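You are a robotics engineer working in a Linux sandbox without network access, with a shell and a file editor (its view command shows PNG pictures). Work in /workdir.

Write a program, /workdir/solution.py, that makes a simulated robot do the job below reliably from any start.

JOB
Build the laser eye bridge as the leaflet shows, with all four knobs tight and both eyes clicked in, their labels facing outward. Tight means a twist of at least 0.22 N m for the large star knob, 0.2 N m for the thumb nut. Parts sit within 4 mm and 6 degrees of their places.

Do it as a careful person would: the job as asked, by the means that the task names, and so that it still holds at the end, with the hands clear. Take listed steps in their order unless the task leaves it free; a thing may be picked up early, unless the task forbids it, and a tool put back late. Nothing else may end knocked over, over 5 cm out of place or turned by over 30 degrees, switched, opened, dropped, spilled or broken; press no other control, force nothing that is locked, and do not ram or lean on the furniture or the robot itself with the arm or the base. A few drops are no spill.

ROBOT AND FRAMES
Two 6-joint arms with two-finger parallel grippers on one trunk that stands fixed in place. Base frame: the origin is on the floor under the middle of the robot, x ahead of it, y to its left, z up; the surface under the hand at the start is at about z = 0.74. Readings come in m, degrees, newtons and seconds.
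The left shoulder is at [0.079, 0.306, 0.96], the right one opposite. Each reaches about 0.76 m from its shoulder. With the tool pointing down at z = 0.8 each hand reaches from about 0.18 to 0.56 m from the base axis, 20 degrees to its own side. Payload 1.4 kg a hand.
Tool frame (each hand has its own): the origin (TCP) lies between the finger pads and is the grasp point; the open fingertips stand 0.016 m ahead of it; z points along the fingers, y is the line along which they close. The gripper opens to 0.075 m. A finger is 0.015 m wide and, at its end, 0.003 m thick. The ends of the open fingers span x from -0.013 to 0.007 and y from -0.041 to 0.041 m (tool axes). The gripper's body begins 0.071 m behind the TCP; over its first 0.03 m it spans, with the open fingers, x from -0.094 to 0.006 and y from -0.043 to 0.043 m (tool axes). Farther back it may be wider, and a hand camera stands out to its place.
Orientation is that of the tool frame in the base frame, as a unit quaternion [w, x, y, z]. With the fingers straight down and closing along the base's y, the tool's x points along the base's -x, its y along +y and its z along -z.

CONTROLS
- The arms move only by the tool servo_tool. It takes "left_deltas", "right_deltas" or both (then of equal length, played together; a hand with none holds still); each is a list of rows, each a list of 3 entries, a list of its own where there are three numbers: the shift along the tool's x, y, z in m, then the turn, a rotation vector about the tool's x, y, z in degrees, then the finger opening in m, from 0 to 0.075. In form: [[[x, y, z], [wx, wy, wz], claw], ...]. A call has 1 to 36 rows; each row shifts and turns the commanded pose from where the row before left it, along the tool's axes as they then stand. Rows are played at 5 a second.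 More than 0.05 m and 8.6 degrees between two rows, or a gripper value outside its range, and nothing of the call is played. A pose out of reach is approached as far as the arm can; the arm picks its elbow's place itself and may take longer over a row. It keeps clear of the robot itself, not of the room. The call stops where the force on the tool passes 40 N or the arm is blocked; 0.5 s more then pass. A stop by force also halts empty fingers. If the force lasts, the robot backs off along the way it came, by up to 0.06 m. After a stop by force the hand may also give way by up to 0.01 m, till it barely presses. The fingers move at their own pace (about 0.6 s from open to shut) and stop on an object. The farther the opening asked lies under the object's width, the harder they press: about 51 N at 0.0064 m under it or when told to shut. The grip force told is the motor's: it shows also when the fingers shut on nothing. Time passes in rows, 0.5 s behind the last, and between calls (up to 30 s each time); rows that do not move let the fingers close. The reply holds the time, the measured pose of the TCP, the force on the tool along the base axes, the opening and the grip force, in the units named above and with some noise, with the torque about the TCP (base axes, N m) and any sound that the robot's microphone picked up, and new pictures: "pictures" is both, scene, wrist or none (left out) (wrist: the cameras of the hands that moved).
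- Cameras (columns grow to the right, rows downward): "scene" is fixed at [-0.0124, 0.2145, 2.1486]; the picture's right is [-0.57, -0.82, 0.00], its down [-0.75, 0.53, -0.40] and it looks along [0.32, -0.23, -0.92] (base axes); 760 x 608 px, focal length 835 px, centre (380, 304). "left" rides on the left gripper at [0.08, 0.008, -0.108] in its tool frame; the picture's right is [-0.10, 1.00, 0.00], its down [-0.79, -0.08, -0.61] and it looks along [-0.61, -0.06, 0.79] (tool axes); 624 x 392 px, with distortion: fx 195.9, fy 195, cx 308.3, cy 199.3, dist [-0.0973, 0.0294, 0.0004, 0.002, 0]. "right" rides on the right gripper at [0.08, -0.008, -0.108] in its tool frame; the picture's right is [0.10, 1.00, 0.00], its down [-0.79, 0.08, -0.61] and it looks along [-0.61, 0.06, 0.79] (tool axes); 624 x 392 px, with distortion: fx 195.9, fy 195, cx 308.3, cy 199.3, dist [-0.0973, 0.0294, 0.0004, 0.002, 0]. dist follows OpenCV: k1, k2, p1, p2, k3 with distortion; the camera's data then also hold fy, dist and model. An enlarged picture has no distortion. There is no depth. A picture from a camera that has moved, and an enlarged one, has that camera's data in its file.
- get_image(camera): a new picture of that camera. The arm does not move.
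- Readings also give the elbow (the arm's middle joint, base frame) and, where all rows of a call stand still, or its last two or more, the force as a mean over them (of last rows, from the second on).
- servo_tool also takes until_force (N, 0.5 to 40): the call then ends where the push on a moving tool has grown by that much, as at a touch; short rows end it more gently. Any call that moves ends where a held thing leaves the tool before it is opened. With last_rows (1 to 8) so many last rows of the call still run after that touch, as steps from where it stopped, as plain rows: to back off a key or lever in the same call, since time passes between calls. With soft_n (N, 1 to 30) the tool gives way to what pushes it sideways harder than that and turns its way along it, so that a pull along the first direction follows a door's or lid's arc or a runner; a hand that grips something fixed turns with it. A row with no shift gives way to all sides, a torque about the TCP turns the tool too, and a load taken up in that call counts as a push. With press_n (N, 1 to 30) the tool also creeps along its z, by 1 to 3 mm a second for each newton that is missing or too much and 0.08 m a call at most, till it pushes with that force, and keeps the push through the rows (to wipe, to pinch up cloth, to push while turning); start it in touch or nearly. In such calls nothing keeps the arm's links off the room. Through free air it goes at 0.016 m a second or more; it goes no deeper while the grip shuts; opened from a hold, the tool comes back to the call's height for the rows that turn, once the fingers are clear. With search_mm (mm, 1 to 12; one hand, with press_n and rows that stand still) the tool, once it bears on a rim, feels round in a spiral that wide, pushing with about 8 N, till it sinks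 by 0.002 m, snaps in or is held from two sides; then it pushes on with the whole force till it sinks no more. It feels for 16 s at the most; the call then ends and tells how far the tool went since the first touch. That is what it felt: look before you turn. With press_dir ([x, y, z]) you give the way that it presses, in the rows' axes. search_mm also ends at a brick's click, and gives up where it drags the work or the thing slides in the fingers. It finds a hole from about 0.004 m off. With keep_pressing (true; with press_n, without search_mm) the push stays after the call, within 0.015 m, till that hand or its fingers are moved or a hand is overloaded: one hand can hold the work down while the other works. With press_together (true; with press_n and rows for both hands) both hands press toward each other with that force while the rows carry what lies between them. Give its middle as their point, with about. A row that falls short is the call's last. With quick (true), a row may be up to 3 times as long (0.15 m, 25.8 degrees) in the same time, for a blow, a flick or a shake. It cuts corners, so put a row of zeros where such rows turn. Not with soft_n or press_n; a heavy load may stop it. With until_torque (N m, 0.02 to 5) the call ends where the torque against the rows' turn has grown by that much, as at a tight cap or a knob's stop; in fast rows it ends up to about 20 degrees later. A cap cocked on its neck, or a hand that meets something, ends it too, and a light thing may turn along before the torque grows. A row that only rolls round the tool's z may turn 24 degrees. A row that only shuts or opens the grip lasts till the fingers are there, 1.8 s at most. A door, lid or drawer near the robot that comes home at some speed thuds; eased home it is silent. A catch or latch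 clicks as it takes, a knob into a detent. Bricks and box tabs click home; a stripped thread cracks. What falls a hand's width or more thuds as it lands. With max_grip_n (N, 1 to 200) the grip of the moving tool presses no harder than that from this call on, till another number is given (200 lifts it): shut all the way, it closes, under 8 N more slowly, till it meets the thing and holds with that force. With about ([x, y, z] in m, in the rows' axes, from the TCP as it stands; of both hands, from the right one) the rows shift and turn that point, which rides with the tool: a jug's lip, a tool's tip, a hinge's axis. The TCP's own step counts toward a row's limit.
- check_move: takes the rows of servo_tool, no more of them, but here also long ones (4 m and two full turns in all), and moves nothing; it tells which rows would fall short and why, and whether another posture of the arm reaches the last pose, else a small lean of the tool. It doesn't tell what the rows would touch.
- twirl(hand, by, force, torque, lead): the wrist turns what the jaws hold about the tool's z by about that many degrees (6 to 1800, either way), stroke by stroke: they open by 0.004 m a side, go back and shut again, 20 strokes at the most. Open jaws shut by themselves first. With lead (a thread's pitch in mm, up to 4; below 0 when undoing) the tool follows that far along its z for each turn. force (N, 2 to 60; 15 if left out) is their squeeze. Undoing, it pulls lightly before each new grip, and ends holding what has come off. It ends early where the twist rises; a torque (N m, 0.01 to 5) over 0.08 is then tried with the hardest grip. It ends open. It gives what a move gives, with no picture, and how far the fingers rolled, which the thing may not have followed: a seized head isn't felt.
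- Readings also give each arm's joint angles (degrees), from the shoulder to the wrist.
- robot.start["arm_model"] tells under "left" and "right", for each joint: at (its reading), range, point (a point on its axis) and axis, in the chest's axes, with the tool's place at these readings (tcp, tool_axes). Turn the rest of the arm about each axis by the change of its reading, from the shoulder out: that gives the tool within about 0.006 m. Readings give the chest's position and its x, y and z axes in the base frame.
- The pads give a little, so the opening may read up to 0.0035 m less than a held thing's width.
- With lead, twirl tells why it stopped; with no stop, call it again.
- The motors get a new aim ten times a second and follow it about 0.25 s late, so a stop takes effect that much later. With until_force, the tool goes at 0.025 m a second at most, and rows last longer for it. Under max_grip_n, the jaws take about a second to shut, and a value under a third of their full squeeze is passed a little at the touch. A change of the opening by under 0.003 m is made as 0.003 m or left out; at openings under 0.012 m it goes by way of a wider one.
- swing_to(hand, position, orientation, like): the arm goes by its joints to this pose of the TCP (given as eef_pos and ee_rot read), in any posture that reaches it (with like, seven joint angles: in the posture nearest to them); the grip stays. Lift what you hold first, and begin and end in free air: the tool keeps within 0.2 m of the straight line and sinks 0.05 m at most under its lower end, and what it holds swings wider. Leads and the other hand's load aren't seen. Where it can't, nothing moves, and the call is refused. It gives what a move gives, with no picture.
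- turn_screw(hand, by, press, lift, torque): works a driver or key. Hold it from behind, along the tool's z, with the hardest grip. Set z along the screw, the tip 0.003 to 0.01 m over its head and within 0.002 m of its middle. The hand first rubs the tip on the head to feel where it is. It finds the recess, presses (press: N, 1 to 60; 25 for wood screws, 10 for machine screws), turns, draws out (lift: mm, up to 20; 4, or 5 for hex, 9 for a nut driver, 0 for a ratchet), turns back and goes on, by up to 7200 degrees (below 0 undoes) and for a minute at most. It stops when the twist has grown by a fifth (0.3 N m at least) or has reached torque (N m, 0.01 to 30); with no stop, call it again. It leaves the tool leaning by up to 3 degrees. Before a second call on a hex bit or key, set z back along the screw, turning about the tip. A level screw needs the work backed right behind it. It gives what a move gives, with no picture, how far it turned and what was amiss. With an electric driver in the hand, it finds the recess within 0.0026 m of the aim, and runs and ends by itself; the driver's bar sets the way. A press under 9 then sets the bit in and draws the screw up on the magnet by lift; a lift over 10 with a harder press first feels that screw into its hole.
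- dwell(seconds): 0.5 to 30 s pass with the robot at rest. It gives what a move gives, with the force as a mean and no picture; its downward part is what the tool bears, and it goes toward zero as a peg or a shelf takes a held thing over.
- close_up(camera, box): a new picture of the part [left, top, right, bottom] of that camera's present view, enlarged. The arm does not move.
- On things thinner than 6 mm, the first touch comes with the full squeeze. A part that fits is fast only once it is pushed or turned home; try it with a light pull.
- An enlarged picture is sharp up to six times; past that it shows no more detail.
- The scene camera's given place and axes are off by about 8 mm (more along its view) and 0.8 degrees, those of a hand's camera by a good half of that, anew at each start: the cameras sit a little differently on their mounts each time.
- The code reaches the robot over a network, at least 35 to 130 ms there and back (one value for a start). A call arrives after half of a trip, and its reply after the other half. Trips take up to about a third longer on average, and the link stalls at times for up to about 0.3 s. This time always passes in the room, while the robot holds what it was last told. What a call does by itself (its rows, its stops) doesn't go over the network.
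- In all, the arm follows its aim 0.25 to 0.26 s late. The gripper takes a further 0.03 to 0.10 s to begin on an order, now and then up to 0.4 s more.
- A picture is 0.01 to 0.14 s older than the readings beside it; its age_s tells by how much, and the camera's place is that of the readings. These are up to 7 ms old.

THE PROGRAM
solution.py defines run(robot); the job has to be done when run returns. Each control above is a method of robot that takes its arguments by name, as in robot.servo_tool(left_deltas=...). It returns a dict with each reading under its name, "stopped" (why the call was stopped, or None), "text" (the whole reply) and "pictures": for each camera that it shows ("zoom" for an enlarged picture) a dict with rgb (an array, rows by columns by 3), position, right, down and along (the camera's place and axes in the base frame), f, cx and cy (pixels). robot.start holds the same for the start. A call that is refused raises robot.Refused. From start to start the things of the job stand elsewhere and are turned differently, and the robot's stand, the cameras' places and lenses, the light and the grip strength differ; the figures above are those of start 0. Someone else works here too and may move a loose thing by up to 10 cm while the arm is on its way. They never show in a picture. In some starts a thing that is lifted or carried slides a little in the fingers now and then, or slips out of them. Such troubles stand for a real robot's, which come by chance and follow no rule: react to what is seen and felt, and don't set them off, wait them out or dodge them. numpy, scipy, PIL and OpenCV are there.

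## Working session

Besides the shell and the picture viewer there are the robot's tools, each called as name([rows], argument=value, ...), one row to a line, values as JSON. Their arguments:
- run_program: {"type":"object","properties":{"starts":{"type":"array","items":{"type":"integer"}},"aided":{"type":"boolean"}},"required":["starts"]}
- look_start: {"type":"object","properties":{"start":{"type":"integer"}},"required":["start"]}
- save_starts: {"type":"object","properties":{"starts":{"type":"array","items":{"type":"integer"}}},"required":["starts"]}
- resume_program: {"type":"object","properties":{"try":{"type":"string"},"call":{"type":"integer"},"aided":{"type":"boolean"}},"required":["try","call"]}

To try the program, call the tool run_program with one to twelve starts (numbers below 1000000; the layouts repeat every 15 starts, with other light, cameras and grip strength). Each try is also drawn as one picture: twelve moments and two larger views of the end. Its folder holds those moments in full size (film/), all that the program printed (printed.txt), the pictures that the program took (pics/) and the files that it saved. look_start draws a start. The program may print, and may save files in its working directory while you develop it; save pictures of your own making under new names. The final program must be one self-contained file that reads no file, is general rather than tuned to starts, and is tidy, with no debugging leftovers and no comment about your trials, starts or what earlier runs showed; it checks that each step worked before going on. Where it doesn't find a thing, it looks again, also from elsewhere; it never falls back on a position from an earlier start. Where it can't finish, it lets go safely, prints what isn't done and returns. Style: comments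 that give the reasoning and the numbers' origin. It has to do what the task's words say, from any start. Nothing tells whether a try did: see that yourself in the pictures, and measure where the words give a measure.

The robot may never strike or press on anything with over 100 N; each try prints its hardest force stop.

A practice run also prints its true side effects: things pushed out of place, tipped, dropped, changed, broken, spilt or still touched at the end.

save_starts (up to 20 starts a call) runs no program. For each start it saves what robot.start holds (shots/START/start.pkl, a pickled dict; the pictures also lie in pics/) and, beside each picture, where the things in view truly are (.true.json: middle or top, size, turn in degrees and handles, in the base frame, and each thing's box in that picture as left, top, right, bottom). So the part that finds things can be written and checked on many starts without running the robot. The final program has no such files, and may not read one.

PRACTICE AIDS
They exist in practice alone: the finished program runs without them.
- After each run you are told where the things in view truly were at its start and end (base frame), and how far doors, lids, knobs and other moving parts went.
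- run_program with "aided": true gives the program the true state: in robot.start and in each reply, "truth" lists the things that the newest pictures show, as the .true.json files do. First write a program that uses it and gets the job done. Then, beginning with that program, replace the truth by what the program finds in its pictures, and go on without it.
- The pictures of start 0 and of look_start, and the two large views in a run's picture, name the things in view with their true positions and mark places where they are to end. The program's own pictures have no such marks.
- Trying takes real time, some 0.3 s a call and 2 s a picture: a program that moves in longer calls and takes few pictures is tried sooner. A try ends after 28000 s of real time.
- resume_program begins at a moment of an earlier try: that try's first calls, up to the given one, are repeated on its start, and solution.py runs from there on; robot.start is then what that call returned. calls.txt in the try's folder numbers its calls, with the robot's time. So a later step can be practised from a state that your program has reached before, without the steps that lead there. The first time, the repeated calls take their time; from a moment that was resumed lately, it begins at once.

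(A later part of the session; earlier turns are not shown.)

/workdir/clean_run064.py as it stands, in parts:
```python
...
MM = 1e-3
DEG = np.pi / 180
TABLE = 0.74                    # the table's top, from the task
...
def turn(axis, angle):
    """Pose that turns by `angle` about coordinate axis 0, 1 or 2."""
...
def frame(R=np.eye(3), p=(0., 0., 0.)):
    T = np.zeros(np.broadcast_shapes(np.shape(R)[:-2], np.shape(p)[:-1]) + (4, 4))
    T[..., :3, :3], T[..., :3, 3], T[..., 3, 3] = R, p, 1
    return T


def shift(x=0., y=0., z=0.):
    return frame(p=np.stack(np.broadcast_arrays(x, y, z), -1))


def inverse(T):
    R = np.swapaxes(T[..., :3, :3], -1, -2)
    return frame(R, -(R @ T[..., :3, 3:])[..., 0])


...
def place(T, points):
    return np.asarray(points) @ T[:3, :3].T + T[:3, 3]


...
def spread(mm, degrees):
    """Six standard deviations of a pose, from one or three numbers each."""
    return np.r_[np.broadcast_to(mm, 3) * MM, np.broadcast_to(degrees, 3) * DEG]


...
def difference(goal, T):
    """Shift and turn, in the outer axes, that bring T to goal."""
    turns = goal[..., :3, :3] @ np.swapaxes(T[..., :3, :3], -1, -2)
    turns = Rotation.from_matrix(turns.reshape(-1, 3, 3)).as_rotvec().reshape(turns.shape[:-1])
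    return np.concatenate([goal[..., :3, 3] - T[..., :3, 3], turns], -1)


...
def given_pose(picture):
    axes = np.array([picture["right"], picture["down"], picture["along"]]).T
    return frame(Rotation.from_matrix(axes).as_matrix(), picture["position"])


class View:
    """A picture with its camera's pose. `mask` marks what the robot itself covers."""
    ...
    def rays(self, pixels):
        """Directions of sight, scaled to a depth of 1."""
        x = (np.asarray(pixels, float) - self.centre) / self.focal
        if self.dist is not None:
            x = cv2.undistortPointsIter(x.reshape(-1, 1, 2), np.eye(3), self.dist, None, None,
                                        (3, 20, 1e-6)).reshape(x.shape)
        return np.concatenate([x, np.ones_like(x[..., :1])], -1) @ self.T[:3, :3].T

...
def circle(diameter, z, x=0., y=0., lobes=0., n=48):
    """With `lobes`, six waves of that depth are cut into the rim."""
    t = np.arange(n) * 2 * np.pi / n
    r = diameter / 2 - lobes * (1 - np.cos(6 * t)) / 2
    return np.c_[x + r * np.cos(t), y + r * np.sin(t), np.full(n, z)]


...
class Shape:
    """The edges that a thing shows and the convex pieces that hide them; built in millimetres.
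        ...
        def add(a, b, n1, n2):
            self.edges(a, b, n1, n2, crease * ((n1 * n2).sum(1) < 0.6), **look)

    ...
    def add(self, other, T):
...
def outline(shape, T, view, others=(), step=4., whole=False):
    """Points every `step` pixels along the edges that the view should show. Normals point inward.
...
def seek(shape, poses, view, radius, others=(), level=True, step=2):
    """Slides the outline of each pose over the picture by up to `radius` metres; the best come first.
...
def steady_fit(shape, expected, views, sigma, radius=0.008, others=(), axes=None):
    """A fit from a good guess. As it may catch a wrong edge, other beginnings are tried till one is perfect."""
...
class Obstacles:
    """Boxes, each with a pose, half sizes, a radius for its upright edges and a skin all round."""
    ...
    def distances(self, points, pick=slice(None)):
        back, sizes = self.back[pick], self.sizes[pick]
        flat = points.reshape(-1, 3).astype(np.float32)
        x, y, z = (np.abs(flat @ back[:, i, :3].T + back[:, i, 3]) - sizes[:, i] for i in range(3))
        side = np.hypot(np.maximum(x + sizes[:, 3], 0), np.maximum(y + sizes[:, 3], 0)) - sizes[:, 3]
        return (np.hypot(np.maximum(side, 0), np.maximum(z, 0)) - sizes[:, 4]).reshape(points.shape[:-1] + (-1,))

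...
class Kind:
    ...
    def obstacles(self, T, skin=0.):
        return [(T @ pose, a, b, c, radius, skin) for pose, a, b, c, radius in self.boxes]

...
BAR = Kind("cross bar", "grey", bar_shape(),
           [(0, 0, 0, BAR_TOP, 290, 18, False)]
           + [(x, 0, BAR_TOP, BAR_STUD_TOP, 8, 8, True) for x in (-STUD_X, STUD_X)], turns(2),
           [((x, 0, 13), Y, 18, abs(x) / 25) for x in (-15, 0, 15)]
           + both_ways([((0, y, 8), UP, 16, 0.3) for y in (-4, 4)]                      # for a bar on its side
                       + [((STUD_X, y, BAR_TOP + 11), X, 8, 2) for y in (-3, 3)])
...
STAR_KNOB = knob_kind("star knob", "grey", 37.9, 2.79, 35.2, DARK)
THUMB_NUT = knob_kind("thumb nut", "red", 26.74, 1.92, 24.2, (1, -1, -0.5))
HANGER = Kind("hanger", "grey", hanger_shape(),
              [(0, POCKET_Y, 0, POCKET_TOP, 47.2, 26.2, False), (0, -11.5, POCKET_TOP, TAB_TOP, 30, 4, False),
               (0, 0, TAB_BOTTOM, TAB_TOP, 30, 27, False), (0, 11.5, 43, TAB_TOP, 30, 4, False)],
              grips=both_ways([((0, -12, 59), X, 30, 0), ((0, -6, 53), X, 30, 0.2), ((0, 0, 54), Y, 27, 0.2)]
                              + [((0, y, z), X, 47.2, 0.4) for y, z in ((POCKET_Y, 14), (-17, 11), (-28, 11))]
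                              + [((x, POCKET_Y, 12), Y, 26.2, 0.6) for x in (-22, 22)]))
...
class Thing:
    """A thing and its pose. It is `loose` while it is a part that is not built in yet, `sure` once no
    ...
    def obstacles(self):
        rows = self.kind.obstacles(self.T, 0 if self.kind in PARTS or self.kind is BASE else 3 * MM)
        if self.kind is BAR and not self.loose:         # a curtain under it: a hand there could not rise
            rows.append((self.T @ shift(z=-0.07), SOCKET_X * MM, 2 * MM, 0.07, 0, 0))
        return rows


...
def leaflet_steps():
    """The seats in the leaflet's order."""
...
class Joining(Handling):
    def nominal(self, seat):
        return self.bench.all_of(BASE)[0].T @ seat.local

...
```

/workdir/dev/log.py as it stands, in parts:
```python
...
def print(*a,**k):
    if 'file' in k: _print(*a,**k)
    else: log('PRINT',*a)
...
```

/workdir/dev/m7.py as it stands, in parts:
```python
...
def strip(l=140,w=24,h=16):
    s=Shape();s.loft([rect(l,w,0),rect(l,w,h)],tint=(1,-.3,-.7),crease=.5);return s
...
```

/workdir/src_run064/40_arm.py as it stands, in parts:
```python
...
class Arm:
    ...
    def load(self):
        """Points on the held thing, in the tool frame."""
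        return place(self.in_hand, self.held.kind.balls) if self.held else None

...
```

```bash
cd /workdir && grep -n "proud" src/*.py; grep -n "class Seat" -A62 src/30_things.py src/60_plan.py | cut -d- -f3- | head -120; grep -n "def vantages" -A42 src/50_bench.py | cut -d- -f2-
```

```text
src/60_plan.py:46:        self.proud = self.depth + 2 * MM if self.screwed else self.depth / 2 if kind is EYE else 2.5 * MM
src/75_join.py:232:        if height is None or height > seat.proud:
src/60_plan.py:28:class Seat:
    """Where a part belongs, in millimetres from the base's origin.

    depth:    its way down from the first touch
    supports: the kinds by whose outlines the seat is measured
    marks:    the points of the part that touch first
    """

    def __init__(self, kind, where, depth, supports, marks=((0, 0, 0),)):
        self.kind, self.local, self.depth, self.supports = kind, frame(p=np.array(where) * MM), depth * MM, supports
        self.marks = np.array(marks) * MM
        self.screwed = kind in (STAR_KNOB, THUMB_NUT)
        # A hanger slides down the side of the bar, an eye down the hanger's web.
        self.guided = kind in (HANGER, EYE)
        # How well the part is lined up. The gaps are 1.5 mm a side at the least, counting the chamfers.
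        twist = 0.3 if len(marks) > 1 else 20 if len(kind.copies) > 4 else 1.5
        self.tolerance = spread([0.6, 0.6, 1.5], [1.3, 1.3, twist])
        # How high it may stand when let go: a knob on its thread's start, an eye on its catch.
        self.proud = self.depth + 2 * MM if self.screwed else self.depth / 2 if kind is EYE else 2.5 * MM
        # The part that is on its way here, the part that was left here, and the pose that it is to have.
        self.offered, self.thing, self.home = None, None, None
        self.pinches, self.done = 0, False

    def poses(self, base):
        """The part's poses there that count as the same; a knob may start at any angle."""
        return base @ self.local @ (turns(36) if self.screwed else self.kind.copies)

    def motions(self, base):
        """How the part moves about there, in the world's axes."""
        motions = [shift(z=self.depth), frame(p=base[:3, :3] @ LEAD_IN + self.depth * UP), np.eye(4)]
        if self.screwed:
            turned = about((base @ self.local)[:3, 3], turn(2, -FIRST_TURN * np.array([0.5, 1])))
            motions += [*turned, shift(z=self.depth + PULL) @ turned[1]]
        return np.array(motions)


def leaflet_steps():
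    """The seats in the leaflet's order."""
    post, spacer = SOCKET_FLOOR + POST_TOP, SOCKET_FLOOR + POST_BODY
    bar = spacer + SPACER_TOP
    top, hanger = bar + BAR_TOP, bar + BAR_TOP - TAB_BOTTOM
    frames = [POST, SPACER, BAR]
    sides = (1, -1)             # first the side away from the rack, so that no post stands in the other's way
    return [Seat(STRIP, (0, FRAME_Y, PLATE_TOP), FRAME_TOP - PLATE_TOP, [BASE], [(-55, 0, 0), (55, 0, 0)]),
            *(Seat(POST, (s * SOCKET_X, 0, SOCKET_FLOOR), SOCKET_TOP - SOCKET_FLOOR, [BASE]) for s in sides),
            *(Seat(SPACER, (s * SOCKET_X, 0, spacer), post - spacer, [POST]) for s in sides),
            Seat(BAR, (0, 0, bar), post - bar, [POST, SPACER], [(s * SOCKET_X, 0, 0) for s in sides]),
            *(Seat(STAR_KNOB, (s * SOCKET_X, 0, top), post - top, frames) for s in sides),
            *(Seat(HANGER, (s * STUD_X, 0, hanger), BAR_STUD_TOP - BAR_TOP, frames, [(0, 0, TAB_BOTTOM)])
              for s in sides),
            *(Seat(THUMB_NUT, (s * STUD_X, 0, hanger + TAB_TOP), bar + BAR_STUD_TOP - hanger - TAB_TOP, frames)
              for s in sides),
            *(Seat(EYE, (s * STUD_X, POCKET_Y, hanger + POCKET_FLOOR), POCKET_TOP - POCKET_FLOOR, [HANGER])
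              for s in sides)]


def strain(arm, tools, openings, motions, obstacles=None, fine=False, most_lean=68 * DEG):
    """How awkward each tool pose is, with the given motions round it; infinite where it cannot be done."""
    shape, tools = tools.shape[:-2], tools.reshape(-1, 4, 4)
    cost = np.full(len(tools), np.inf, np.float32)
    live = np.flatnonzero(tools[:, 2, 2] < -np.cos(most_lean))
    live = live[room(arm.true.links(tools[live], 0)) > -8 * DEG]
    openings = np.broadcast_to(openings, shape).ravel()
98:    def vantages(self, points, normals, without=(), count=3):
        """Takes a hand to one place after another from which it sees well the points on faces with
        these normals, and yields its arm there."""
        options = []
        for arm in self.arms:
            links, tools = self.postures(arm)
            eyes = (tools @ arm.true.mount)[:, :3, 3]
            sight = eyes[:, None] - points
            worth = (np.clip((unit(sight) * normals).sum(2), 0.3, 0.65) - 0.3) / np.maximum(length(sight), 0.2)
            best = np.argsort(-worth.mean(1))[:2000]
            worth = worth[best] * arm.sees(tools[best], points, OPEN)
            order = np.argsort(-worth.mean(1))[:400]
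            order = order[self.obstacles().gap(*arm.balls(links[best[order]], OPEN)) > 0.025][:80]
            for i, each in zip(best[order], worth[order]):
                for shape, T in self.around(points.mean(0), 0.15, without):
                    each = each * ~shape.hides(place(inverse(T), points), place(inverse(T), eyes[i]))
                options.append((each.mean() - 0.02 * length(links[i] - arm.links), arm, links[i], eyes[i]))
        for _ in range(count):
            if options:
                _, arm, links, eye = max(options, key=lambda option: option[0])
                options = [option for option in options if length(option[3] - eye) > 0.07]
                self.go(arm, links, OPEN)
                yield arm

    # -- moving --------------------------------------------------------------------------------

    def obstacles(self, without=(), arm=None):
        """All but the given things; for an arm, also the other arm."""
        rows = FURNITURE + self.unknown
        for thing in self.things:
            if thing not in without and all(thing is not each.held for each in self.arms):
                rows = rows + thing.obstacles()
        for other in self.arms:
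            if arm is not None and other is not arm:
                centres, radii = other.all_balls()
                rows = rows + [(frame(p=centre), 0, 0, 0, 0, radius + 0.02)
                               for centre, radius in zip(centres, radii) if radius > 0.03]
                rows.append((other.tool @ shift(z=-0.05), 0.1, 0.07, 0.07, 0, 0))
        return Obstacles(rows)

    def route(self, arm, goal, berth):
        """Joint-space corners of a free way to `goal`, if any: direct, else over raised or random waypoints."""
        obstacles, load, width = self.obstacles(arm=arm), arm.load, arm.width
```

```bash
cd /workdir && cat dev/log.py; cat dev/r4.py; cat dev/mk.sh; cat keep141/1114_zoom.json
```

```text
Dev.v=1
@wrap(globals(),'steady_fit')
def _(f,shape,T,views,sigma,**k):
    r=f(shape,T,views,sigma,**k)
    if Dev.v>1:
        n=[snap(v,[(shape,r.T)],'%s %.2f'%(NAMES.get(id(shape),'seat'),r.quality),k.get('others',())) for v in views]
        dump(n[0],views,shape=shape,T=T,sigma=sigma,k=k,r=r.T)
        log('    fit',NAMES.get(id(shape),'seat'),'q %.2f n %d'%(r.quality,r.support),ds(difference(r.T,T)),'pic',n[0])
    return r
@wrap(Arm,'settle')
def _(f,self,goal,tol,point=np.eye(4),**k):
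    c=Dev.calls;e=difference(goal,self.tool@point);r=f(self,goal,tol,point,**k);log('   settle',ds(e),'->',ds(difference(goal,self.tool@point)),r,Dev.calls-c);return r
@wrap(Arm,'line')
def _(f,self,T,*a,**k):
    r=f(self,T,*a,**k);log('   line',k.get('free',''),'err',ds(difference(T,self.tool)),'F',self.reply[self.name+'_contact_force'],'sag',self.sag/DEG);return r
@wrap(Arm,'grip')
def _(f,self,o,**k):
    T=self.tool;f(self,o,**k)
    if Dev.v>1: log('   grip %.1f -> %.1f'%(o/MM,self.width/MM),self.reply[self.name+'_finger_force'],'moved',ds(difference(self.tool,T)))
@wrap(Bench,'go')
def _(f,self,arm,goal,*a,**k):
    t=Dev.simt;f(self,arm,goal,*a,**k)
    if Dev.v>1: log('  go',arm.name,(goal/DEG).round(),'err',(arm.links-goal)/DEG,'%.0fs'%(Dev.simt-t))
@wrap(Handling,'pick')
def _(f,self,th,c):
    log('PICK',th.kind.name,th.middle/MM,c.arm.name,'cost %.1f tilt %.0f open %.0f'%(c.cost,np.arccos(-c.tool[2,2])/DEG,c.opening/MM),'pinch',place(inverse(th.T)@c.tool,PINCH)/MM);T=th.T
    r=f(self,th,c);log('  picked',r,'moved',ds(difference(th.T,T)),'in hand pinch',place(inverse(c.arm.in_hand),PINCH)/MM if r else '');return r
@wrap(Handling,'put_down')
def _(f,self,arm,T):
    th=arm.held;log('PUT',th.kind.name,ps(T));f(self,arm,T);log('  put',th in self.bench.things,ds(difference(th.T,T)))
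@wrap(Joining,'measure')
def _(f,self,arm,seat,copy,*a):
    h=f(self,arm,seat,copy,*a);m=frame(p=seat.marks.mean(0));log('  measure: part-home',ds(difference(arm.tool@arm.in_hand@m,h@m)),'depth %.1f'%(seat.depth/MM),'seat-nominal',ds(difference(h@m,self.bench.all_of(BASE)[0].T@seat.local@copy@m)));return h
@wrap(Joining,'gauge')
def _(f,self,arm,seat):
    r=f(self,arm,seat);log('  gauge',seat.kind.name,r and '%.1f'%(r/MM),ds(difference(seat.thing.T,seat.home)));return r
@wrap(Handling,'sight')
def _(f,self,cam,th,*a):
    T=th.T;r=f(self,cam,th,*a);d=difference(th.T,T)
    if not r or length(d[:3])>6*MM or length(d[3:])>6*DEG: log('  SIGHT',th.kind.name,bool(r),ds(d),'pic',snap(r,[(th.kind.shape,th.T)],'sight') if r else 0)
    return r
@wrap(Handling,'set_aside')
def _(f,self,arm):
    log('ASIDE',arm.held.kind.name);f(self,arm)
@wrap(Fastening,'press_home')
def _(f,self,seat):
    log('PRESS');f(self,seat);arm=max(self.bench.arms,key=lambda a:length(a.links-a.home));T=seat.thing.T
    self.votes(seat.thing,T,self.bench.look(arm,place(T,EYE.corners),.02));self.gauge(arm,seat);seat.thing.T=T
_feel=Joining.feel
def _(arm,seat,home):
    T=arm.tool;_feel(arm,seat,home);log('  feel',ds(difference(arm.tool@arm.in_hand,T@arm.in_hand)))
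Joining.feel=staticmethod(_)
@wrap(Joining,'caught')
def _(f,self,arm,seat):
    r=f(self,arm,seat);log('  CAUGHT',r);return r
@wrap(Handling,'votes')
def _(f,self,th,T,view,*a):
    r=f(self,th,T,view,*a)
    if th.kind.markings:
        n=snap(view,[(th.kind.shape,T)],'votes %s'%r);c=[]
        for pose in T@th.kind.flips:
            for m in th.kind.markings:
                P=place(pose,m.points);ok=(view.shows(P)&(unit(view.T[:3,3]-P)@pose[:3,:3]@m.normal>.3)).all(0)
                if ok.mean()>.3: a,b=np.log(view.sample(view.project(P[:,ok])[0]).mean(1)+5);c.append('%.2f/%.2f'%((a-b)@m.tint,m.least))
        log('  votes',th.kind.name,r,*c,'pic',n)
    return r
@wrap(Survey,'scan')
def _(f,self,cam,*a,**k):
    old=list(self.bench.things);f(self,cam,*a,**k);new=self.bench.things
    log('  scan',cam.name,*['-%s %s'%(t.kind.name,(t.middle/MM).round()) for t in old if t not in new],*['+%s %s up%s'%(t.kind.name,(t.middle/MM).round(),t.T[2,:3].round(1)) for t in new if t not in old])
@wrap(Arm,'bear_down')
def _(f,self,tools,force,*a,**k):
    r=f(self,tools,force,*a,**k);log('   bear %.1f'%np.max(force),'err',ds(difference(self.tool,tools[-1])),'F',self.reply[self.name+'_contact_force'],'tw',self.twist,'w %.1f'%(self.width/MM),r or '');return r
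@wrap(Fastening,'wrench')
def _(f,self,th):
    r=f(self,th);log('SCREW',th.kind.name,r[0].name,'tilt %.0f stroke %.0f'%(np.arccos(-r[1][2,2])/DEG,r[2]/DEG));return r
def truth(arm):
    if 'truth' not in Dev.spy.start or not arm.held: return ''
    r=Dev.spy.get_image(camera=arm.name);c=place(arm.tool@arm.in_hand,arm.held.kind.middle)
    t=min(r.get('truth',[]),key=lambda t:length(np.array(t.get('centre',[0,0,0]))-c),default=None)
    return t and 'TRUE %s %s yaw %s tilt %s'%(t['name'],t['centre'],t.get('yaw'),t.get('tilt'))
@wrap(Job,'advance')
def _(f,self,seat):
    checkpoint(self,seat.kind.name+(' held' if self.holder() else ''));return f(self,seat)
_print=print
def print(*a,**k):
    if 'file' in k: _print(*a,**k)
    else: log('PRINT',*a)
def begin(robot):
    if STATE: return restore(robot,STATE)
    Dev.spy=Spy(robot);job=Job(Dev.spy);job.get_ready()
    for t in sorted(job.bench.things,key=lambda t:t.kind.name): log(t.kind.name,t.middle/MM,ps(t.T))
    return job
@wrap(Arm,'take')
def _(f,self,reply,*a):
    f(self,reply,*a)
    extra=[k for k in reply if not k.startswith(('left','right','chest','stop')) and k not in('time_s','stopped','text','pictures','truth')]
    if 'out of reach' in reply.get('text',''): log('  OOR',[l[:200] for l in reply['text'].splitlines() if 'out of reach' in l],self.links/DEG)
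    if extra: log('  EXTRA',{k:str(reply[k])[:150] for k in extra})
import resource as _res
Dev.peak=0
@wrap(Bench,'look')
def _(f,self,*a,**k):
    p=_res.getrusage(0).ru_maxrss>>10
    return f(self,*a,**k)
def run(robot):
    job=None
    try:
        job=begin(robot);Dev.v=2
        for seat in job.seats[:UPTO]:
            if seat.done: continue
            if seat is job.seats[1]: job.persist(job.bring_forward,12)
            if not job.persist(lambda:job.advance(seat),24): break
    except Exception: oops()
    if job:
        checkpoint(job,'end');sys.stdout.write('done %d\n'%sum(s.done for s in job.seats))
        try: job.persist(job.stand_clear,12)
        except Exception: oops()
#!/bin/bash
# usage: [UPTO=n] mk.sh dev/rX.py [checkpoint file]; builds /workdir/solution.py from src + dev hooks
cd /workdir; cat src/*.py dev/hooks.py dev/log.py "$1" > solution.py; echo "UPTO=${UPTO:-14}" >> solution.py
[ -n "$2" ] && echo "STATE='$(base64 -w0 $2)'" >> solution.py
python -c "import solution"
{"position": [0.5148, 0.1374, 0.9512], "right": [0.9954, -0.094, -0.0177], "down": [0.0016, -0.1689, 0.9856], "along": [-0.0956, -0.9811, -0.1681], "f": 1123.9, "cx": 290.7, "cy": 419.0, "age_s": 0.047}
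```

```bash
cd /workdir && sed -n 1,75p src/20_vision.py; grep -n "def look" -A32 src/50_bench.py | cut -d- -f2-; grep -n "def around" -A12 src/50_bench.py | cut -d- -f2-; grep -n "def steady_fit" -A22 src/20_vision.py | cut -d- -f2-; grep -n "^class Thing" -A16 src/30_things.py | cut -d- -f2-
```

```text
# ----------------------------------------------------------------------------------------------
# Vision: known outlines are laid on pictures
# ----------------------------------------------------------------------------------------------

# A fit's quality is the share of a thing's outline that the pictures confirm. Stray edges confirm
# up to 0.4 of a wrong outline; in good light a right one gets 0.8 or more.
FAINT, FOUND, SURE, PERFECT = 0.45, 0.6, 0.85, 0.95
SHORT_REACH, LONG_REACH = (5, 4, 3, 2, 1.5, 1.5), (14, 9, 6, 4, 3, 2, 1.5)      # pixels, round by round
# Brightness, "less green" and "redder than blue". The cameras' grain is almost all in the first.
COLOUR_AXES = (unit([[1, 1, 1], [1, -2, 1], [1, 0, -1]]) * [[1], [3], [3]]).T


def given_pose(picture):
    axes = np.array([picture["right"], picture["down"], picture["along"]]).T
    return frame(Rotation.from_matrix(axes).as_matrix(), picture["position"])


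class View:
    """A picture with its camera's pose. `mask` marks what the robot itself covers."""

    def __init__(self, picture, camera, T):
        self.camera, self.T = camera, T
        self.image = picture["rgb"].astype(np.float32)
        self.size = np.array(self.image.shape[1::-1])
        self.focal = np.array([picture["f"], picture.get("fy", picture["f"])])
        self.centre = np.array([picture["cx"], picture["cy"]]) - 0.5     # pixels count from their middles
        self.dist = np.array(picture["dist"], float) if picture.get("dist") is not None else None
        self.mask = np.zeros(self.image.shape[:2], np.uint8)
        self.grains = {}
        smooth = cv2.blur(self.image, (2, 3))[::3]
        self.noise = np.median(length(smooth[:, 2::3] - smooth[:, :-2:3]))     # most of a picture is plain

    def project(self, points):
        """Pixels and depths of points."""
        v = (np.asarray(points) - self.T[:3, 3]) @ self.T[:3, :3]
        x = np.clip(v[..., :2] / np.maximum(v[..., 2:], MM), -20, 20)
        if self.dist is not None:
            k1, k2, p1, p2 = self.dist[:4]
            a, b = x[..., 0], x[..., 1]
            r = a * a + b * b
            gain = 1 + k1 * np.minimum(r, 6) + k2 * np.minimum(r, 6) ** 2
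            x = np.stack([a * gain + 2 * p1 * a * b + p2 * (r + 2 * a * a),
                          b * gain + p1 * (r + 2 * b * b) + 2 * p2 * a * b], -1)
        return x * self.focal + self.centre, v[..., 2]

    def rays(self, pixels):
        """Directions of sight, scaled to a depth of 1."""
        x = (np.asarray(pixels, float) - self.centre) / self.focal
        if self.dist is not None:
            x = cv2.undistortPointsIter(x.reshape(-1, 1, 2), np.eye(3), self.dist, None, None,
                                        (3, 20, 1e-6)).reshape(x.shape)
        return np.concatenate([x, np.ones_like(x[..., :1])], -1) @ self.T[:3, :3].T

    def at_height(self, pixels, z):
        d = self.rays(pixels)
        return self.T[:3, 3] + d * ((z - self.T[2, 3]) / np.minimum(d[..., 2:], -1e-3))

    def pixels(self, point, size):
        """How many pixels a length spans near a point."""
        return self.focal[0] * size / max(self.project(point)[1], 0.02)

    def sample(self, pixels, image=None):
        grid = np.asarray(pixels, np.float32)
        out = cv2.remap(self.image if image is None else image, grid.reshape(len(grid), -1, 2), None,
                        cv2.INTER_LINEAR, borderMode=cv2.BORDER_REPLICATE)
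        return out.reshape(grid.shape[:-1] + out.shape[2:])

    def shows(self, points):
        """Which points lie in the picture and off the mask."""
        pixels, depth = self.project(points)
        ok = (depth > 0.01) & ((pixels > 3) & (pixels < self.size - 4)).all(-1)
        u, v = pixels[ok].round().astype(int).T
        ok[ok] = self.mask[v, u] == 0
        return ok

69:    def look(self, camera, points=None, margin=0.):
        """A new picture, enlarged round the given points if there are any."""
        if points is None:
            picture = self.robot.get_image(camera=camera.name)["pictures"][camera.name]
        else:
            lens = camera.lens
            lens.T = camera.camera_pose
            pixels = np.clip(lens.project(points)[0], 0, lens.size)
            low, high = pixels.min(0), pixels.max(0)
            size = (high - low + 2 * lens.pixels(np.mean(points, 0), margin)) / lens.size
            size = np.clip(size.max(), 1 / 6, 0.98) * lens.size            # sharp up to six times
            corner = np.clip((low + high - size) / 2, 0, lens.size - size)
            box = [int(value) for value in (*corner, *(corner + size))]
            picture = self.robot.close_up(camera=camera.name, box=box)["pictures"]["zoom"]
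        view = camera.view(picture)
        for arm in self.arms:
            if arm is not camera:
                centres, radii = arm.all_balls()
                view.paint_balls(view.mask, centres, radii + 0.01)
        return view

    def postures(self, arm):
        """Random postures with a fairly upright hand over the table, and their tool poses."""
        low, high = np.array([[-85, -15, 31, 10, -45, -85], [85, 75, 130, 78, 45, 85]]) * DEG
        links = self.chance.uniform(low, high, (40000, 6))
        tools = arm.true.tool(links)
        good = (np.abs(tools[:, 2, 3] - TABLE - 0.18) < 0.14) & (tools[:, 2, 2] < -np.cos(50 * DEG))
        return links[good], tools[good]

    def vantages(self, points, normals, without=(), count=3):
        """Takes a hand to one place after another from which it sees well the points on faces with
        these normals, and yields its arm there."""
        options = []
62:    def around(self, point, radius, without=()):
        """Shapes and poses of the things that come within `radius` of a point."""
        return [(thing.kind.shape, thing.T) for thing in self.things
                if thing not in without and length(thing.middle - point) < radius + thing.kind.radius]

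    # -- pictures ------------------------------------------------------------------------------

    def look(self, camera, points=None, margin=0.):
        """A new picture, enlarged round the given points if there are any."""
        if points is None:
            picture = self.robot.get_image(camera=camera.name)["pictures"][camera.name]
        else:
            lens = camera.lens
328:def steady_fit(shape, expected, views, sigma, radius=0.008, others=(), axes=None):
    """A fit from a good guess. As it may catch a wrong edge, other beginnings are tried till one is perfect."""
    def beginnings():
        yield None, SHORT_REACH
        for view in views:
            for T in seek(shape, [expected], view, radius, others, level=False):
                yield T, SHORT_REACH
        yield None, LONG_REACH

    best = None
    for start, reach in beginnings():
        found = fit(shape, expected, views, sigma, reach, others, axes, start)
        if best is None or found.support * found.quality > best.support * best.quality:
            best = found
        if best.quality * shape.contrast > PERFECT:
            break
    return best
```

save_starts(starts=[141])

```text
shots/141: start.pkl, pics/000_scene.true.json, pics/000_right.true.json, pics/000_left.true.json
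```

```bash
cd /workdir && python - <<'E'
import json
for t in json.load(open('shots/141/pics/000_scene.true.json')):
    if 'base' in t['name']: print(t)
E
grep -n "def view" -A14 src/40_arm.py | cut -d- -f2-; grep -n "def snap" -A22 dev/hooks.py | cut -d- -f2-; grep -n "^class Thing" -A14 src/*.py | cut -d- -f3-
```

```text
160:    def view(self, picture):
        self.q = self.refine(self.q, lambda q: self.read_pose(q) @ self.camera, given_pose(picture), spread(0.1, 0.01))
        view = View(picture, self.name, self.camera_pose)
        view.paint(view.mask, hand_shape(self.width), self.tool, 0.5 * MM)
        return view

    # -- motion --------------------------------------------------------------------------------

    def swing(self, q):
        """A move by the joints. Afterwards the commanded pose, which no reading tells, is known."""
        T = self.read_pose(q)
        x, y, z, w = Rotation.from_matrix(T[:3, :3]).as_quat()
        self.take(self.robot.swing_to(hand=self.name, position=T[:3, 3].tolist(), orientation=[w, x, y, z]), [self.q])
        self.sent, self.aim = q.copy(), self.links

10:def snap(view,items,label,others=()):
    Dev.n+=1
    im=view.image.clip(0,255).astype(np.uint8).copy()
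    for k,(sh,T) in enumerate(items):
        for p in outline(sh,T,view,others,6).pixels: cv2.circle(im,tuple(np.round(p*16).astype(int).tolist()),14,((255,255,0),(0,255,255),(255,0,255))[k%3],-1,cv2.LINE_AA,4)
    if view.camera!='scene': im=im[::-1,::-1].copy()
    cv2.putText(im,'%d c%d %s'%(Dev.n,Dev.calls,label),(3,14),0,0.5,(255,255,255),1,cv2.LINE_AA)
    cv2.imwrite('d%04d.jpg'%Dev.n,im[:,:,::-1],[1,88]);return Dev.n
class Spy:
    def __init__(s,robot): s.r=robot;s.start=robot.start;s.Refused=robot.Refused
    def __getattr__(s,n):
        f=getattr(s.__dict__['r'],n)
        def g(**k):
            Dev.calls+=1;r=f(**k);Dev.simt=r.get('time_s',Dev.simt)
            if r.get('stopped'): log('STOPPED',n,r['stopped'])
            for l in r.get('text','').split('\n'):
                if 'sound' in l or 'heard' in l: log('SOUND',l)
            return r
        return g
def wrap(owner,name):
    def deco(g):
        f=getattr(owner,name) if not isinstance(owner,dict) else owner[name]
        h=lambda *a,**k:g(f,*a,**k)
src/50_bench.py:17:class Thing:
    """A thing and its pose. It is `loose` while it is a part that is not built in yet, `sure` once no
    flip of that pose is in question, and `proven` once a close look has shown it clearly."""

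    def __init__(self, kind, T, built=False):
        self.kind, self.T = kind, T
        self.loose, self.sure, self.proven = kind in PARTS and not built, not kind.markings, False

    @property
    def middle(self):
        return place(self.T, self.kind.middle)

    def obstacles(self):
        rows = self.kind.obstacles(self.T, 0 if self.kind in PARTS or self.kind is BASE else 3 * MM)
        if self.kind is BAR and not self.loose:         # a curtain under it: a hand there could not riseTraceback (most recent call last):
  File "<stdin>", line 3, in <module>
TypeError: string indices must be integers, not 'str'
```

```bash
cd /workdir && cat > dev/g141.py <<'E'
import json,sys
sys.path.insert(0,'/workdir')
from clean_run064 import *
from PIL import Image
d=json.load(open('shots/141/pics/000_scene.true.json'))
L=d if isinstance(d,list) else next(v for v in d.values() if isinstance(v,list))
b=[t for t in L if 'base' in t['name']][0];print(b)
def V(n,w):
    p=json.load(open(f'keep141/{n}_zoom.json'));p['rgb']=np.array(Image.open(f'keep141/{n}_zoom.png').convert('RGB'))
    v=View(p,'right',given_pose(p));return v
def ds(d): return np.r_[d[:3]/MM,d[3:]/DEG].round(1)
seats=leaflet_steps()
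base=frame(p=[0.505,b['centre'][1],TABLE])@turn(2,-np.pi/2)
built=[Thing(s.kind,base@s.local,True) for s in seats[:11]]
seat=seats[11];nominal=base@seat.local;print(nominal[:3,3],seat.depth,seat.proud)
ims=[]
for pair in ((1102,1103),(1106,1107),(1113,1114)):
    views=[V(n,0) for n in pair]
    # the whole bridge gives the offset between the readings' frame and the bridge
    shape=Shape()
    for t in built:
        if t.kind in (BAR,HANGER): shape.add(t.kind.shape,inverse(nominal)@t.T)
    shape.add(THUMB_NUT.shape,shift(z=seat.depth))
    best=None
    for T in seek(shape,[nominal],views[0],0.03,[],level=False)[:8]+[nominal]:
        f=steady_fit(shape,T,views,spread(8,3))
        if best is None or f.quality*f.support>best.quality*best.support: best=f
    print(pair,'%.2f'%best.quality,best.support,ds(difference(best.T,nominal)))
    for v in views:
        im=v.image.astype(np.uint8).copy()
        for p in outline(shape,best.T,v,(),6).pixels: cv2.circle(im,tuple(np.round(p).astype(int).tolist()),1,(255,255,0),-1)
        ims.append(im[::-1,::-1])
Image.fromarray(np.vstack([np.hstack([cv2.resize(i,(624,392)) for i in ims[k:k+2]]) for k in (0,2,4)])).save('v.png')
E
python dev/g141.py
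```

```text
Traceback (most recent call last):
  File "/workdir/dev/g141.py", line 7, in <module>
    b=[t for t in L if 'base' in t['name']][0];print(b)
      ~~~~~~~~~~~~~~~~~~~~~~~~~~~~~~~~~~~~~^^^
IndexError: list index out of range
```

View /workdir/v.png

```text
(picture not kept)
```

```bash
cd /workdir && python - <<'E'
import json
d=json.load(open('shots/141/pics/000_scene.true.json'))
for k,v in d.items():
    print(k,str(v)[:100])
    if isinstance(v,list):
        for t in v: print('  ',t['name'],t.get('centre') or t.get('top') or t.get('middle'))
E
```

```text
time_s 0.0
things [{'name': 'cross bar', 'centre': [0.619, -0.233, 0.754], 'size': [0.29, 0.018, 0.029], 'yaw': -87.0,
   cross bar [0.619, -0.233, 0.754]
   bridge post [0.63, 0.27, 0.823]
   height spacer [0.408, -0.043, 0.749]
   sensor hanger [0.756, -0.32, 0.769]
   bridge post [0.63, 0.21, 0.823]
   height spacer [0.672, 0.084, 0.749]
   sensor hanger [0.362, -0.464, 0.769]
   reflector strip [0.675, -0.447, 0.748]
   large star knob [0.436, 0.423, 0.753]
   thumb nut [0.283, 0.147, 0.753]
   laser eye [0.47, -0.495, 0.748]
   large star knob [0.597, 0.076, 0.753]
   thumb nut [0.551, 0.28, 0.753]
   laser eye [0.545, -0.31, 0.748]
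```

```bash
cd /workdir && cat > dev/g141.py <<'E'
import json,sys
sys.path.insert(0,'/workdir')
from clean_run064 import *
from PIL import Image
def V(n):
    p=json.load(open(f'keep141/{n}_zoom.json'));p['rgb']=np.array(Image.open(f'keep141/{n}_zoom.png').convert('RGB'))
    return View(p,'right',given_pose(p))
def ds(d): return np.r_[d[:3]/MM,d[3:]/DEG].round(1)
seats=leaflet_steps();seat=seats[11]
ims=[]
for pair,pix in (((1102,1103),(200,162)),((1113,1114),(215,142))):
    views=[V(n) for n in pair]
    v=views[1];ray=v.rays(v.size-np.array(pix)*v.size[0]/400)
    base=turn(2,-np.pi/2)
    best=None
    for dist in np.arange(.11,.16,.01):
        p=v.T[:3,3]+ray*dist
        B=frame(p=p-(base@seat.local)[:3,3])@base;nominal=B@seat.local
        shape=Shape()
        for s in seats[:11]:
            if s.kind in (BAR,HANGER): shape.add(s.kind.shape,inverse(seat.local)@s.local)
        f=steady_fit(shape,nominal,views,spread(8,4),others=[(THUMB_NUT.shape,nominal@shift(z=seat.depth)),(STAR_KNOB.shape,B@seats[7].local)])
        if best is None or f.quality*f.support>best.quality*best.support: best=f
    B=best.T@inverse(seat.local)
    things=[Thing(s.kind,B@s.local,True) for s in seats[:11]]
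    built=[t for t in things if t.kind in seat.supports and Obstacles(t.kind.obstacles(t.T)).distances(place(best.T,seat.marks)).min()<.09]
    sh=Shape()
    for t in built: sh.add(t.kind.shape,inverse(best.T)@t.T)
    others=[(t.kind.shape,t.T) for t in things if t not in built]+[(THUMB_NUT.shape,best.T@shift(z=seat.depth))]
    print(pair,'whole %.2f'%best.quality,best.support,'depth',seat.depth)
    for dz in (-2,-1,0,1,2):
        f=steady_fit(sh,best.T@shift(z=dz*MM),views,spread(1.5,[.05,.05,.4]),others=others)
        print('  seat fit from dz',dz,'q %.2f'%f.quality,'n',f.support,ds(difference(f.T,best.T)))
    for v in views:
        im=v.image.astype(np.uint8).copy()
        for p in outline(shape,best.T,v,(),6).pixels: cv2.circle(im,tuple(np.round(p).astype(int).tolist()),1,(255,255,0),-1)
        for p in outline(sh,best.T,v,others,6).pixels: cv2.circle(im,tuple(np.round(p).astype(int).tolist()),2,(0,255,255),-1)
        ims.append(im[::-1,::-1])
Image.fromarray(np.vstack([np.hstack([cv2.resize(i,(624,392)) for i in ims[k:k+2]]) for k in (0,2)])).save('v.png')
E
python dev/g141.py
```

```text
(1102, 1103) whole 0.59 779 depth 0.009000000000000001
  seat fit from dz -2 q 0.55 n 298 [-0.2 -0.3 -0.1  0.   0.  -0.1]
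  seat fit from dz -1 q 0.58 n 316 [-0.6 -0.1  0.2  0.   0.  -0. ]
  seat fit from dz 0 q 0.58 n 324 [-0.9 -0.   0.4  0.   0.  -0. ]
  seat fit from dz 1 q 0.58 n 323 [-1.1  0.   0.5 -0.  -0.   0. ]
  seat fit from dz 2 q 0.59 n 337 [-1.3  0.1  0.7 -0.  -0.   0. ]
(1113, 1114) whole 0.57 405 depth 0.009000000000000001
  seat fit from dz -2 q 0.34 n 36 [ 0.9 -0.5 -1.9 -0.   0.  -0.2]
  seat fit from dz -1 q 0.32 n 36 [ 0.9 -0.4 -0.9 -0.   0.  -0.2]
  seat fit from dz 0 q 0.45 n 38 [ 3.  -0.2  0.7 -0.  -0.   0.6]
  seat fit from dz 1 q 0.34 n 43 [ 0.9 -0.3  1.1 -0.   0.  -0.1]
  seat fit from dz 2 q 0.37 n 51 [ 0.9 -0.3  2.1 -0.   0.  -0. ]
```

```bash
cd /workdir && python - <<'E'
import glob,re,collections,numpy as np
R=collections.defaultdict(list)
low=[]
for f in sorted(glob.glob('runs/05[4-7]_*/log.txt')+glob.glob('runs/063_*/log.txt')):
    L=open(f).read().splitlines();kind=None
    for i,l in enumerate(L):
        m=re.search(r'PICK ([a-z ]+) \[',l)
        if m: kind=m[1]
        m=re.search(r'fit seat q ([\d.]+) n (\d+)',l)
        if m:
            nxt=next((x for x in L[i+1:i+12] if re.search('gauge|measure|line|settle',x)),'')
            use='gauge' if 'gauge' in nxt else 'measure' if 'measure' in nxt else 'other'
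            R[kind,use].append((float(m[1]),int(m[2])))
            if int(m[2])<90 and float(m[1])>=.4: low.append((f[5:17],kind,use,l.split('fit seat')[1][:60],nxt.strip()[:90]))
for k,v in sorted(R.items()):
    v=np.array(v);print(k,len(v),'n pct',np.percentile(v[:,1],[0,2,10,50]).round(),'q',np.percentile(v[:,0],[0,2,10,50]).round(2))
print(len(low))
for x in low[:40]: print(*x)
E
```

```text
('cross bar', 'gauge') 28 n pct [222. 223. 230. 262.] q [0.59 0.61 0.64 0.68]
('cross bar', 'measure') 115 n pct [276. 355. 384. 469.] q [0.43 0.48 0.58 0.7 ]
('hanger', 'gauge') 54 n pct [221. 227. 258. 337.] q [0.6  0.62 0.67 0.77]
('hanger', 'measure') 258 n pct [186. 240. 267. 320.] q [0.56 0.62 0.71 0.82]
('laser eye', 'gauge') 108 n pct [282. 327. 389. 500.] q [0.6  0.71 0.81 0.87]
('laser eye', 'measure') 190 n pct [353. 366. 387. 410.] q [0.87 0.96 0.98 0.99]
('laser eye', 'other') 54 n pct [281. 299. 345. 452.] q [0.58 0.67 0.73 0.93]
('post', 'gauge') 54 n pct [340. 455. 475. 626.] q [0.79 0.81 0.83 0.9 ]
('post', 'measure') 202 n pct [462. 480. 501. 616.] q [0.77 0.82 0.84 0.9 ]
('reflector strip', 'gauge') 28 n pct [642. 664. 738. 984.] q [0.59 0.62 0.68 0.76]
('reflector strip', 'measure') 110 n pct [491. 560. 615. 852.] q [0.54 0.6  0.63 0.73]
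('spacer', 'gauge') 54 n pct [ 97. 117. 124. 152.] q [0.51 0.52 0.57 0.66]
('spacer', 'measure') 195 n pct [ 91. 101. 119. 168.] q [0.55 0.61 0.7  0.81]
('star knob', 'gauge') 162 n pct [202. 221. 297. 472.] q [0.53 0.58 0.63 0.73]
('star knob', 'measure') 281 n pct [205. 263. 415. 602.] q [0.48 0.55 0.59 0.68]
('thumb nut', 'gauge') 174 n pct [  0.   1.  58. 363.] q [0.   0.15 0.58 0.82]
('thumb nut', 'measure') 268 n pct [ 12.  61. 142. 464.] q [0.43 0.52 0.65 0.78]
('thumb nut', 'other') 4 n pct [ 0.  2.  9. 34.] q [0.   0.01 0.07 0.24]
31
054_start105 thumb nut gauge  q 0.64 n 61 [0.86 0.10 0.61 | -0.00 -0.00 0.10] pic 399 [1297 c787 1656s]   gauge thumb nut 8.1 [0.99 -1.79 8.75 | 0.39 0.31 -67.49]
054_start106 thumb nut gauge  q 0.62 n 28 [1.11 -0.28 0.11 | -0.00 -0.00 0.06] pic 455 [1442 c954 2001s]   gauge thumb nut 7.7 [1.15 -0.50 7.82 | 0.58 0.43 -70.89]
054_start106 thumb nut measure  q 0.96 n 66 [0.20 0.38 0.26 | 0.00 -0.00 -0.13] pic 498 [1744 c1099 2383s]   measure: part-home [0.10 -0.89 7.92 | -0.56 0.58 1.34] depth 9.0 seat
054_start106 thumb nut gauge  q 0.94 n 64 [-0.04 0.43 0.37 | 0.00 -0.00 -0.12] pic 500 [1751 c1106 2390s]   gauge thumb nut 8.0 [0.02 0.11 8.33 | -0.67 -0.15 -68.49]
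054_start107 thumb nut gauge  q 0.44 n 77 [-1.20 -1.77 -3.98 | -0.00 -0.00 0.23] pic 412 [1287 c794 1654s]   gauge thumb nut 11.6 [1.32 -1.33 7.58 | 0.56 0.65 -67.98]
054_start107 thumb nut measure  q 0.89 n 72 [-0.31 -0.60 0.58 | -0.00 -0.00 0.11] pic 455 [1590 c936 2077s]   measure: part-home [0.05 -0.78 7.67 | 0.52 -0.06 71.24] depth 9.0 seat
054_start107 thumb nut gauge  q 0.88 n 85 [-0.18 -0.47 0.65 | -0.00 -0.00 0.14] pic 457 [1596 c943 2088s]   gauge thumb nut 7.7 [-0.13 -1.01 8.32 | 0.11 0.64 -66.99]
054_start108 thumb nut measure  q 0.83 n 68 [0.81 0.17 0.89 | 0.00 -0.00 0.07] pic 420 [1722 c1043 2242s]   measure: part-home [0.17 -0.62 8.13 | -0.09 0.83 71.03] depth 9.0 sea
054_start109 thumb nut gauge  q 0.88 n 80 [0.43 -0.59 1.15 | 0.00 0.00 -0.03] pic 401 [1795 c1096 2346s]   gauge thumb nut 8.3 [0.57 -0.94 9.42 | -0.88 -0.41 -70.54]
054_start110 thumb nut gauge  q 0.51 n 3 [-0.10 0.00 -0.00 | -0.00 0.00 0.00] pic 516 [2115 c1343 2873s]   gauge thumb nut 0.0 [-0.38 1.35 0.02 | -0.09 -0.47 -31.11]
054_start112 thumb nut gauge  q 0.60 n 46 [0.06 -0.01 0.00 | 0.00 0.00 0.02] pic 379 [1308 c805 1752s]   gauge thumb nut 7.4 [0.02 -1.40 7.36 | 0.64 0.50 -61.91]
054_start112 thumb nut measure  q 0.52 n 23 [0.40 0.11 0.00 | 0.00 0.00 0.00] pic 422 [1615 c952 2190s]   measure: part-home [0.25 0.35 8.60 | -1.07 0.35 -0.16] depth 9.0 seat-
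054_start112 thumb nut gauge  q 0.58 n 32 [-0.41 0.12 0.01 | 0.00 0.00 -0.00] pic 424 [1621 c959 2200s]   gauge thumb nut 8.0 [-0.37 -0.82 7.96 | -0.83 -0.32 -69.82]
054_start113 thumb nut other  q 0.40 n 52 [10.56 -0.05 5.36 | -0.00 -0.00 0.02] pic 423 [1674 c1048 2234s]    line False err [-0.47 0.44 -0.79 | 0.03 0.11 -0.04] F [0.8, 0.9, 1.6
054_start113 thumb nut gauge  q 0.79 n 54 [0.51 0.00 0.30 | -0.00 0.00 0.25] pic 435 [1913 c1160 2533s]   gauge thumb nut 0.9 [0.48 -0.01 1.16 | -0.01 0.21 -16.00]
054_start114 thumb nut measure  q 0.87 n 88 [0.49 0.42 0.63 | 0.00 -0.00 -0.24] pic 351 [1283 c800 1654s]   measure: part-home [0.12 -0.57 8.19 | 0.13 1.02 120.68] depth 9.0 seat
054_start115 thumb nut measure  q 0.86 n 76 [0.38 -0.01 0.91 | 0.00 -0.00 -0.03] pic 476 [1792 c1071 2354s]   measure: part-home [0.14 0.52 7.92 | -0.04 0.28 69.89] depth 9.0 seat
054_start116 thumb nut measure  q 0.56 n 25 [-0.01 0.11 0.03 | -0.00 -0.00 -0.01] pic 566 [1955 c1143 2483s]   measure: part-home [-0.04 -0.06 9.33 | 0.26 -0.39 61.90] depth 9.0 se
054_start116 thumb nut gauge  q 0.57 n 17 [0.58 -0.11 0.25 | -0.00 0.00 -0.05] pic 568 [1961 c1150 2493s]   gauge thumb nut 8.3 [0.61 0.36 8.57 | 0.09 0.54 -65.94]
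056_start118 thumb nut measure  q 0.48 n 36 [4.92 -0.34 0.03 | -0.00 -0.00 0.02] pic 368 [1686 c1030 1903s]   measure: part-home [-3.89 0.04 9.20 | 0.81 -0.05 119.94] depth 9.0 se
056_start118 thumb nut gauge  q 0.41 n 49 [-5.62 -0.27 3.87 | -0.00 0.00 -0.02] pic 370 [1692 c1037 1913s]   gauge thumb nut None [0.09 0.08 8.15 | -0.37 0.26 -68.99]
057_start119 thumb nut measure  q 0.59 n 12 [-1.56 0.01 0.22 | -0.00 0.00 -0.25] pic 416 [1706 c980 1978s]   measure: part-home [2.50 0.18 8.86 | -0.34 0.38 58.75] depth 9.0 seat-
057_start119 thumb nut gauge  q 0.59 n 35 [0.83 0.03 -0.40 | -0.00 -0.00 -0.28] pic 418 [1712 c987 1991s]   gauge thumb nut 8.5 [1.28 0.10 8.13 | -0.43 0.16 -69.04]
057_start120 thumb nut measure  q 0.58 n 18 [-0.98 0.04 0.31 | -0.00 0.00 -0.04] pic 478 [1629 c955 1959s]   measure: part-home [0.15 0.44 8.56 | 0.23 0.19 60.76] depth 9.0 seat-n
057_start121 thumb nut measure  q 0.86 n 71 [0.39 0.18 1.20 | 0.00 -0.00 -0.07] pic 475 [1683 c998 1963s]   measure: part-home [0.09 -1.21 7.61 | -0.40 0.58 -0.40] depth 9.0 seat
057_start121 thumb nut gauge  q 0.79 n 64 [0.08 0.32 0.31 | 0.00 -0.00 -0.12] pic 477 [1690 c1005 1971s]   gauge thumb nut 7.6 [0.13 -0.17 7.92 | -0.39 -0.09 -70.42]
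057_start126 thumb nut gauge  q 0.58 n 56 [0.49 -0.03 -0.35 | 0.00 -0.00 0.28] pic 398 [1336 c853 1594s]   gauge thumb nut 8.0 [0.61 -1.10 7.61 | 0.30 0.32 -66.12]
057_start126 thumb nut gauge  q 0.50 n 10 [-1.10 0.17 0.00 | 0.00 0.00 -0.00] pic 459 [1638 c1003 1922s]   gauge thumb nut None [2.77 1.30 7.31 | -0.55 -0.15 -69.52]
057_start127 thumb nut gauge  q 0.55 n 49 [0.98 -0.17 -0.98 | 0.00 -0.00 0.08] pic 605 [1458 c959 1784s]   gauge thumb nut 8.6 [1.12 -1.29 7.58 | 0.33 0.37 -62.38]
057_start128 thumb nut gauge  q 0.89 n 65 [0.49 -0.01 -0.29 | 0.00 -0.00 -0.13] pic 431 [1944 c1150 2339s]   gauge thumb nut 1.2 [0.23 0.85 0.94 | 0.17 0.02 -32.24]
063_start133 thumb nut measure  q 0.49 n 58 [5.67 -0.02 0.04 | -0.00 -0.00 0.26] pic 455 [1741 c1023 1886s]   measure: part-home [-3.27 -0.44 9.93 | 1.01 -0.15 119.68] depth 9.0 s
```

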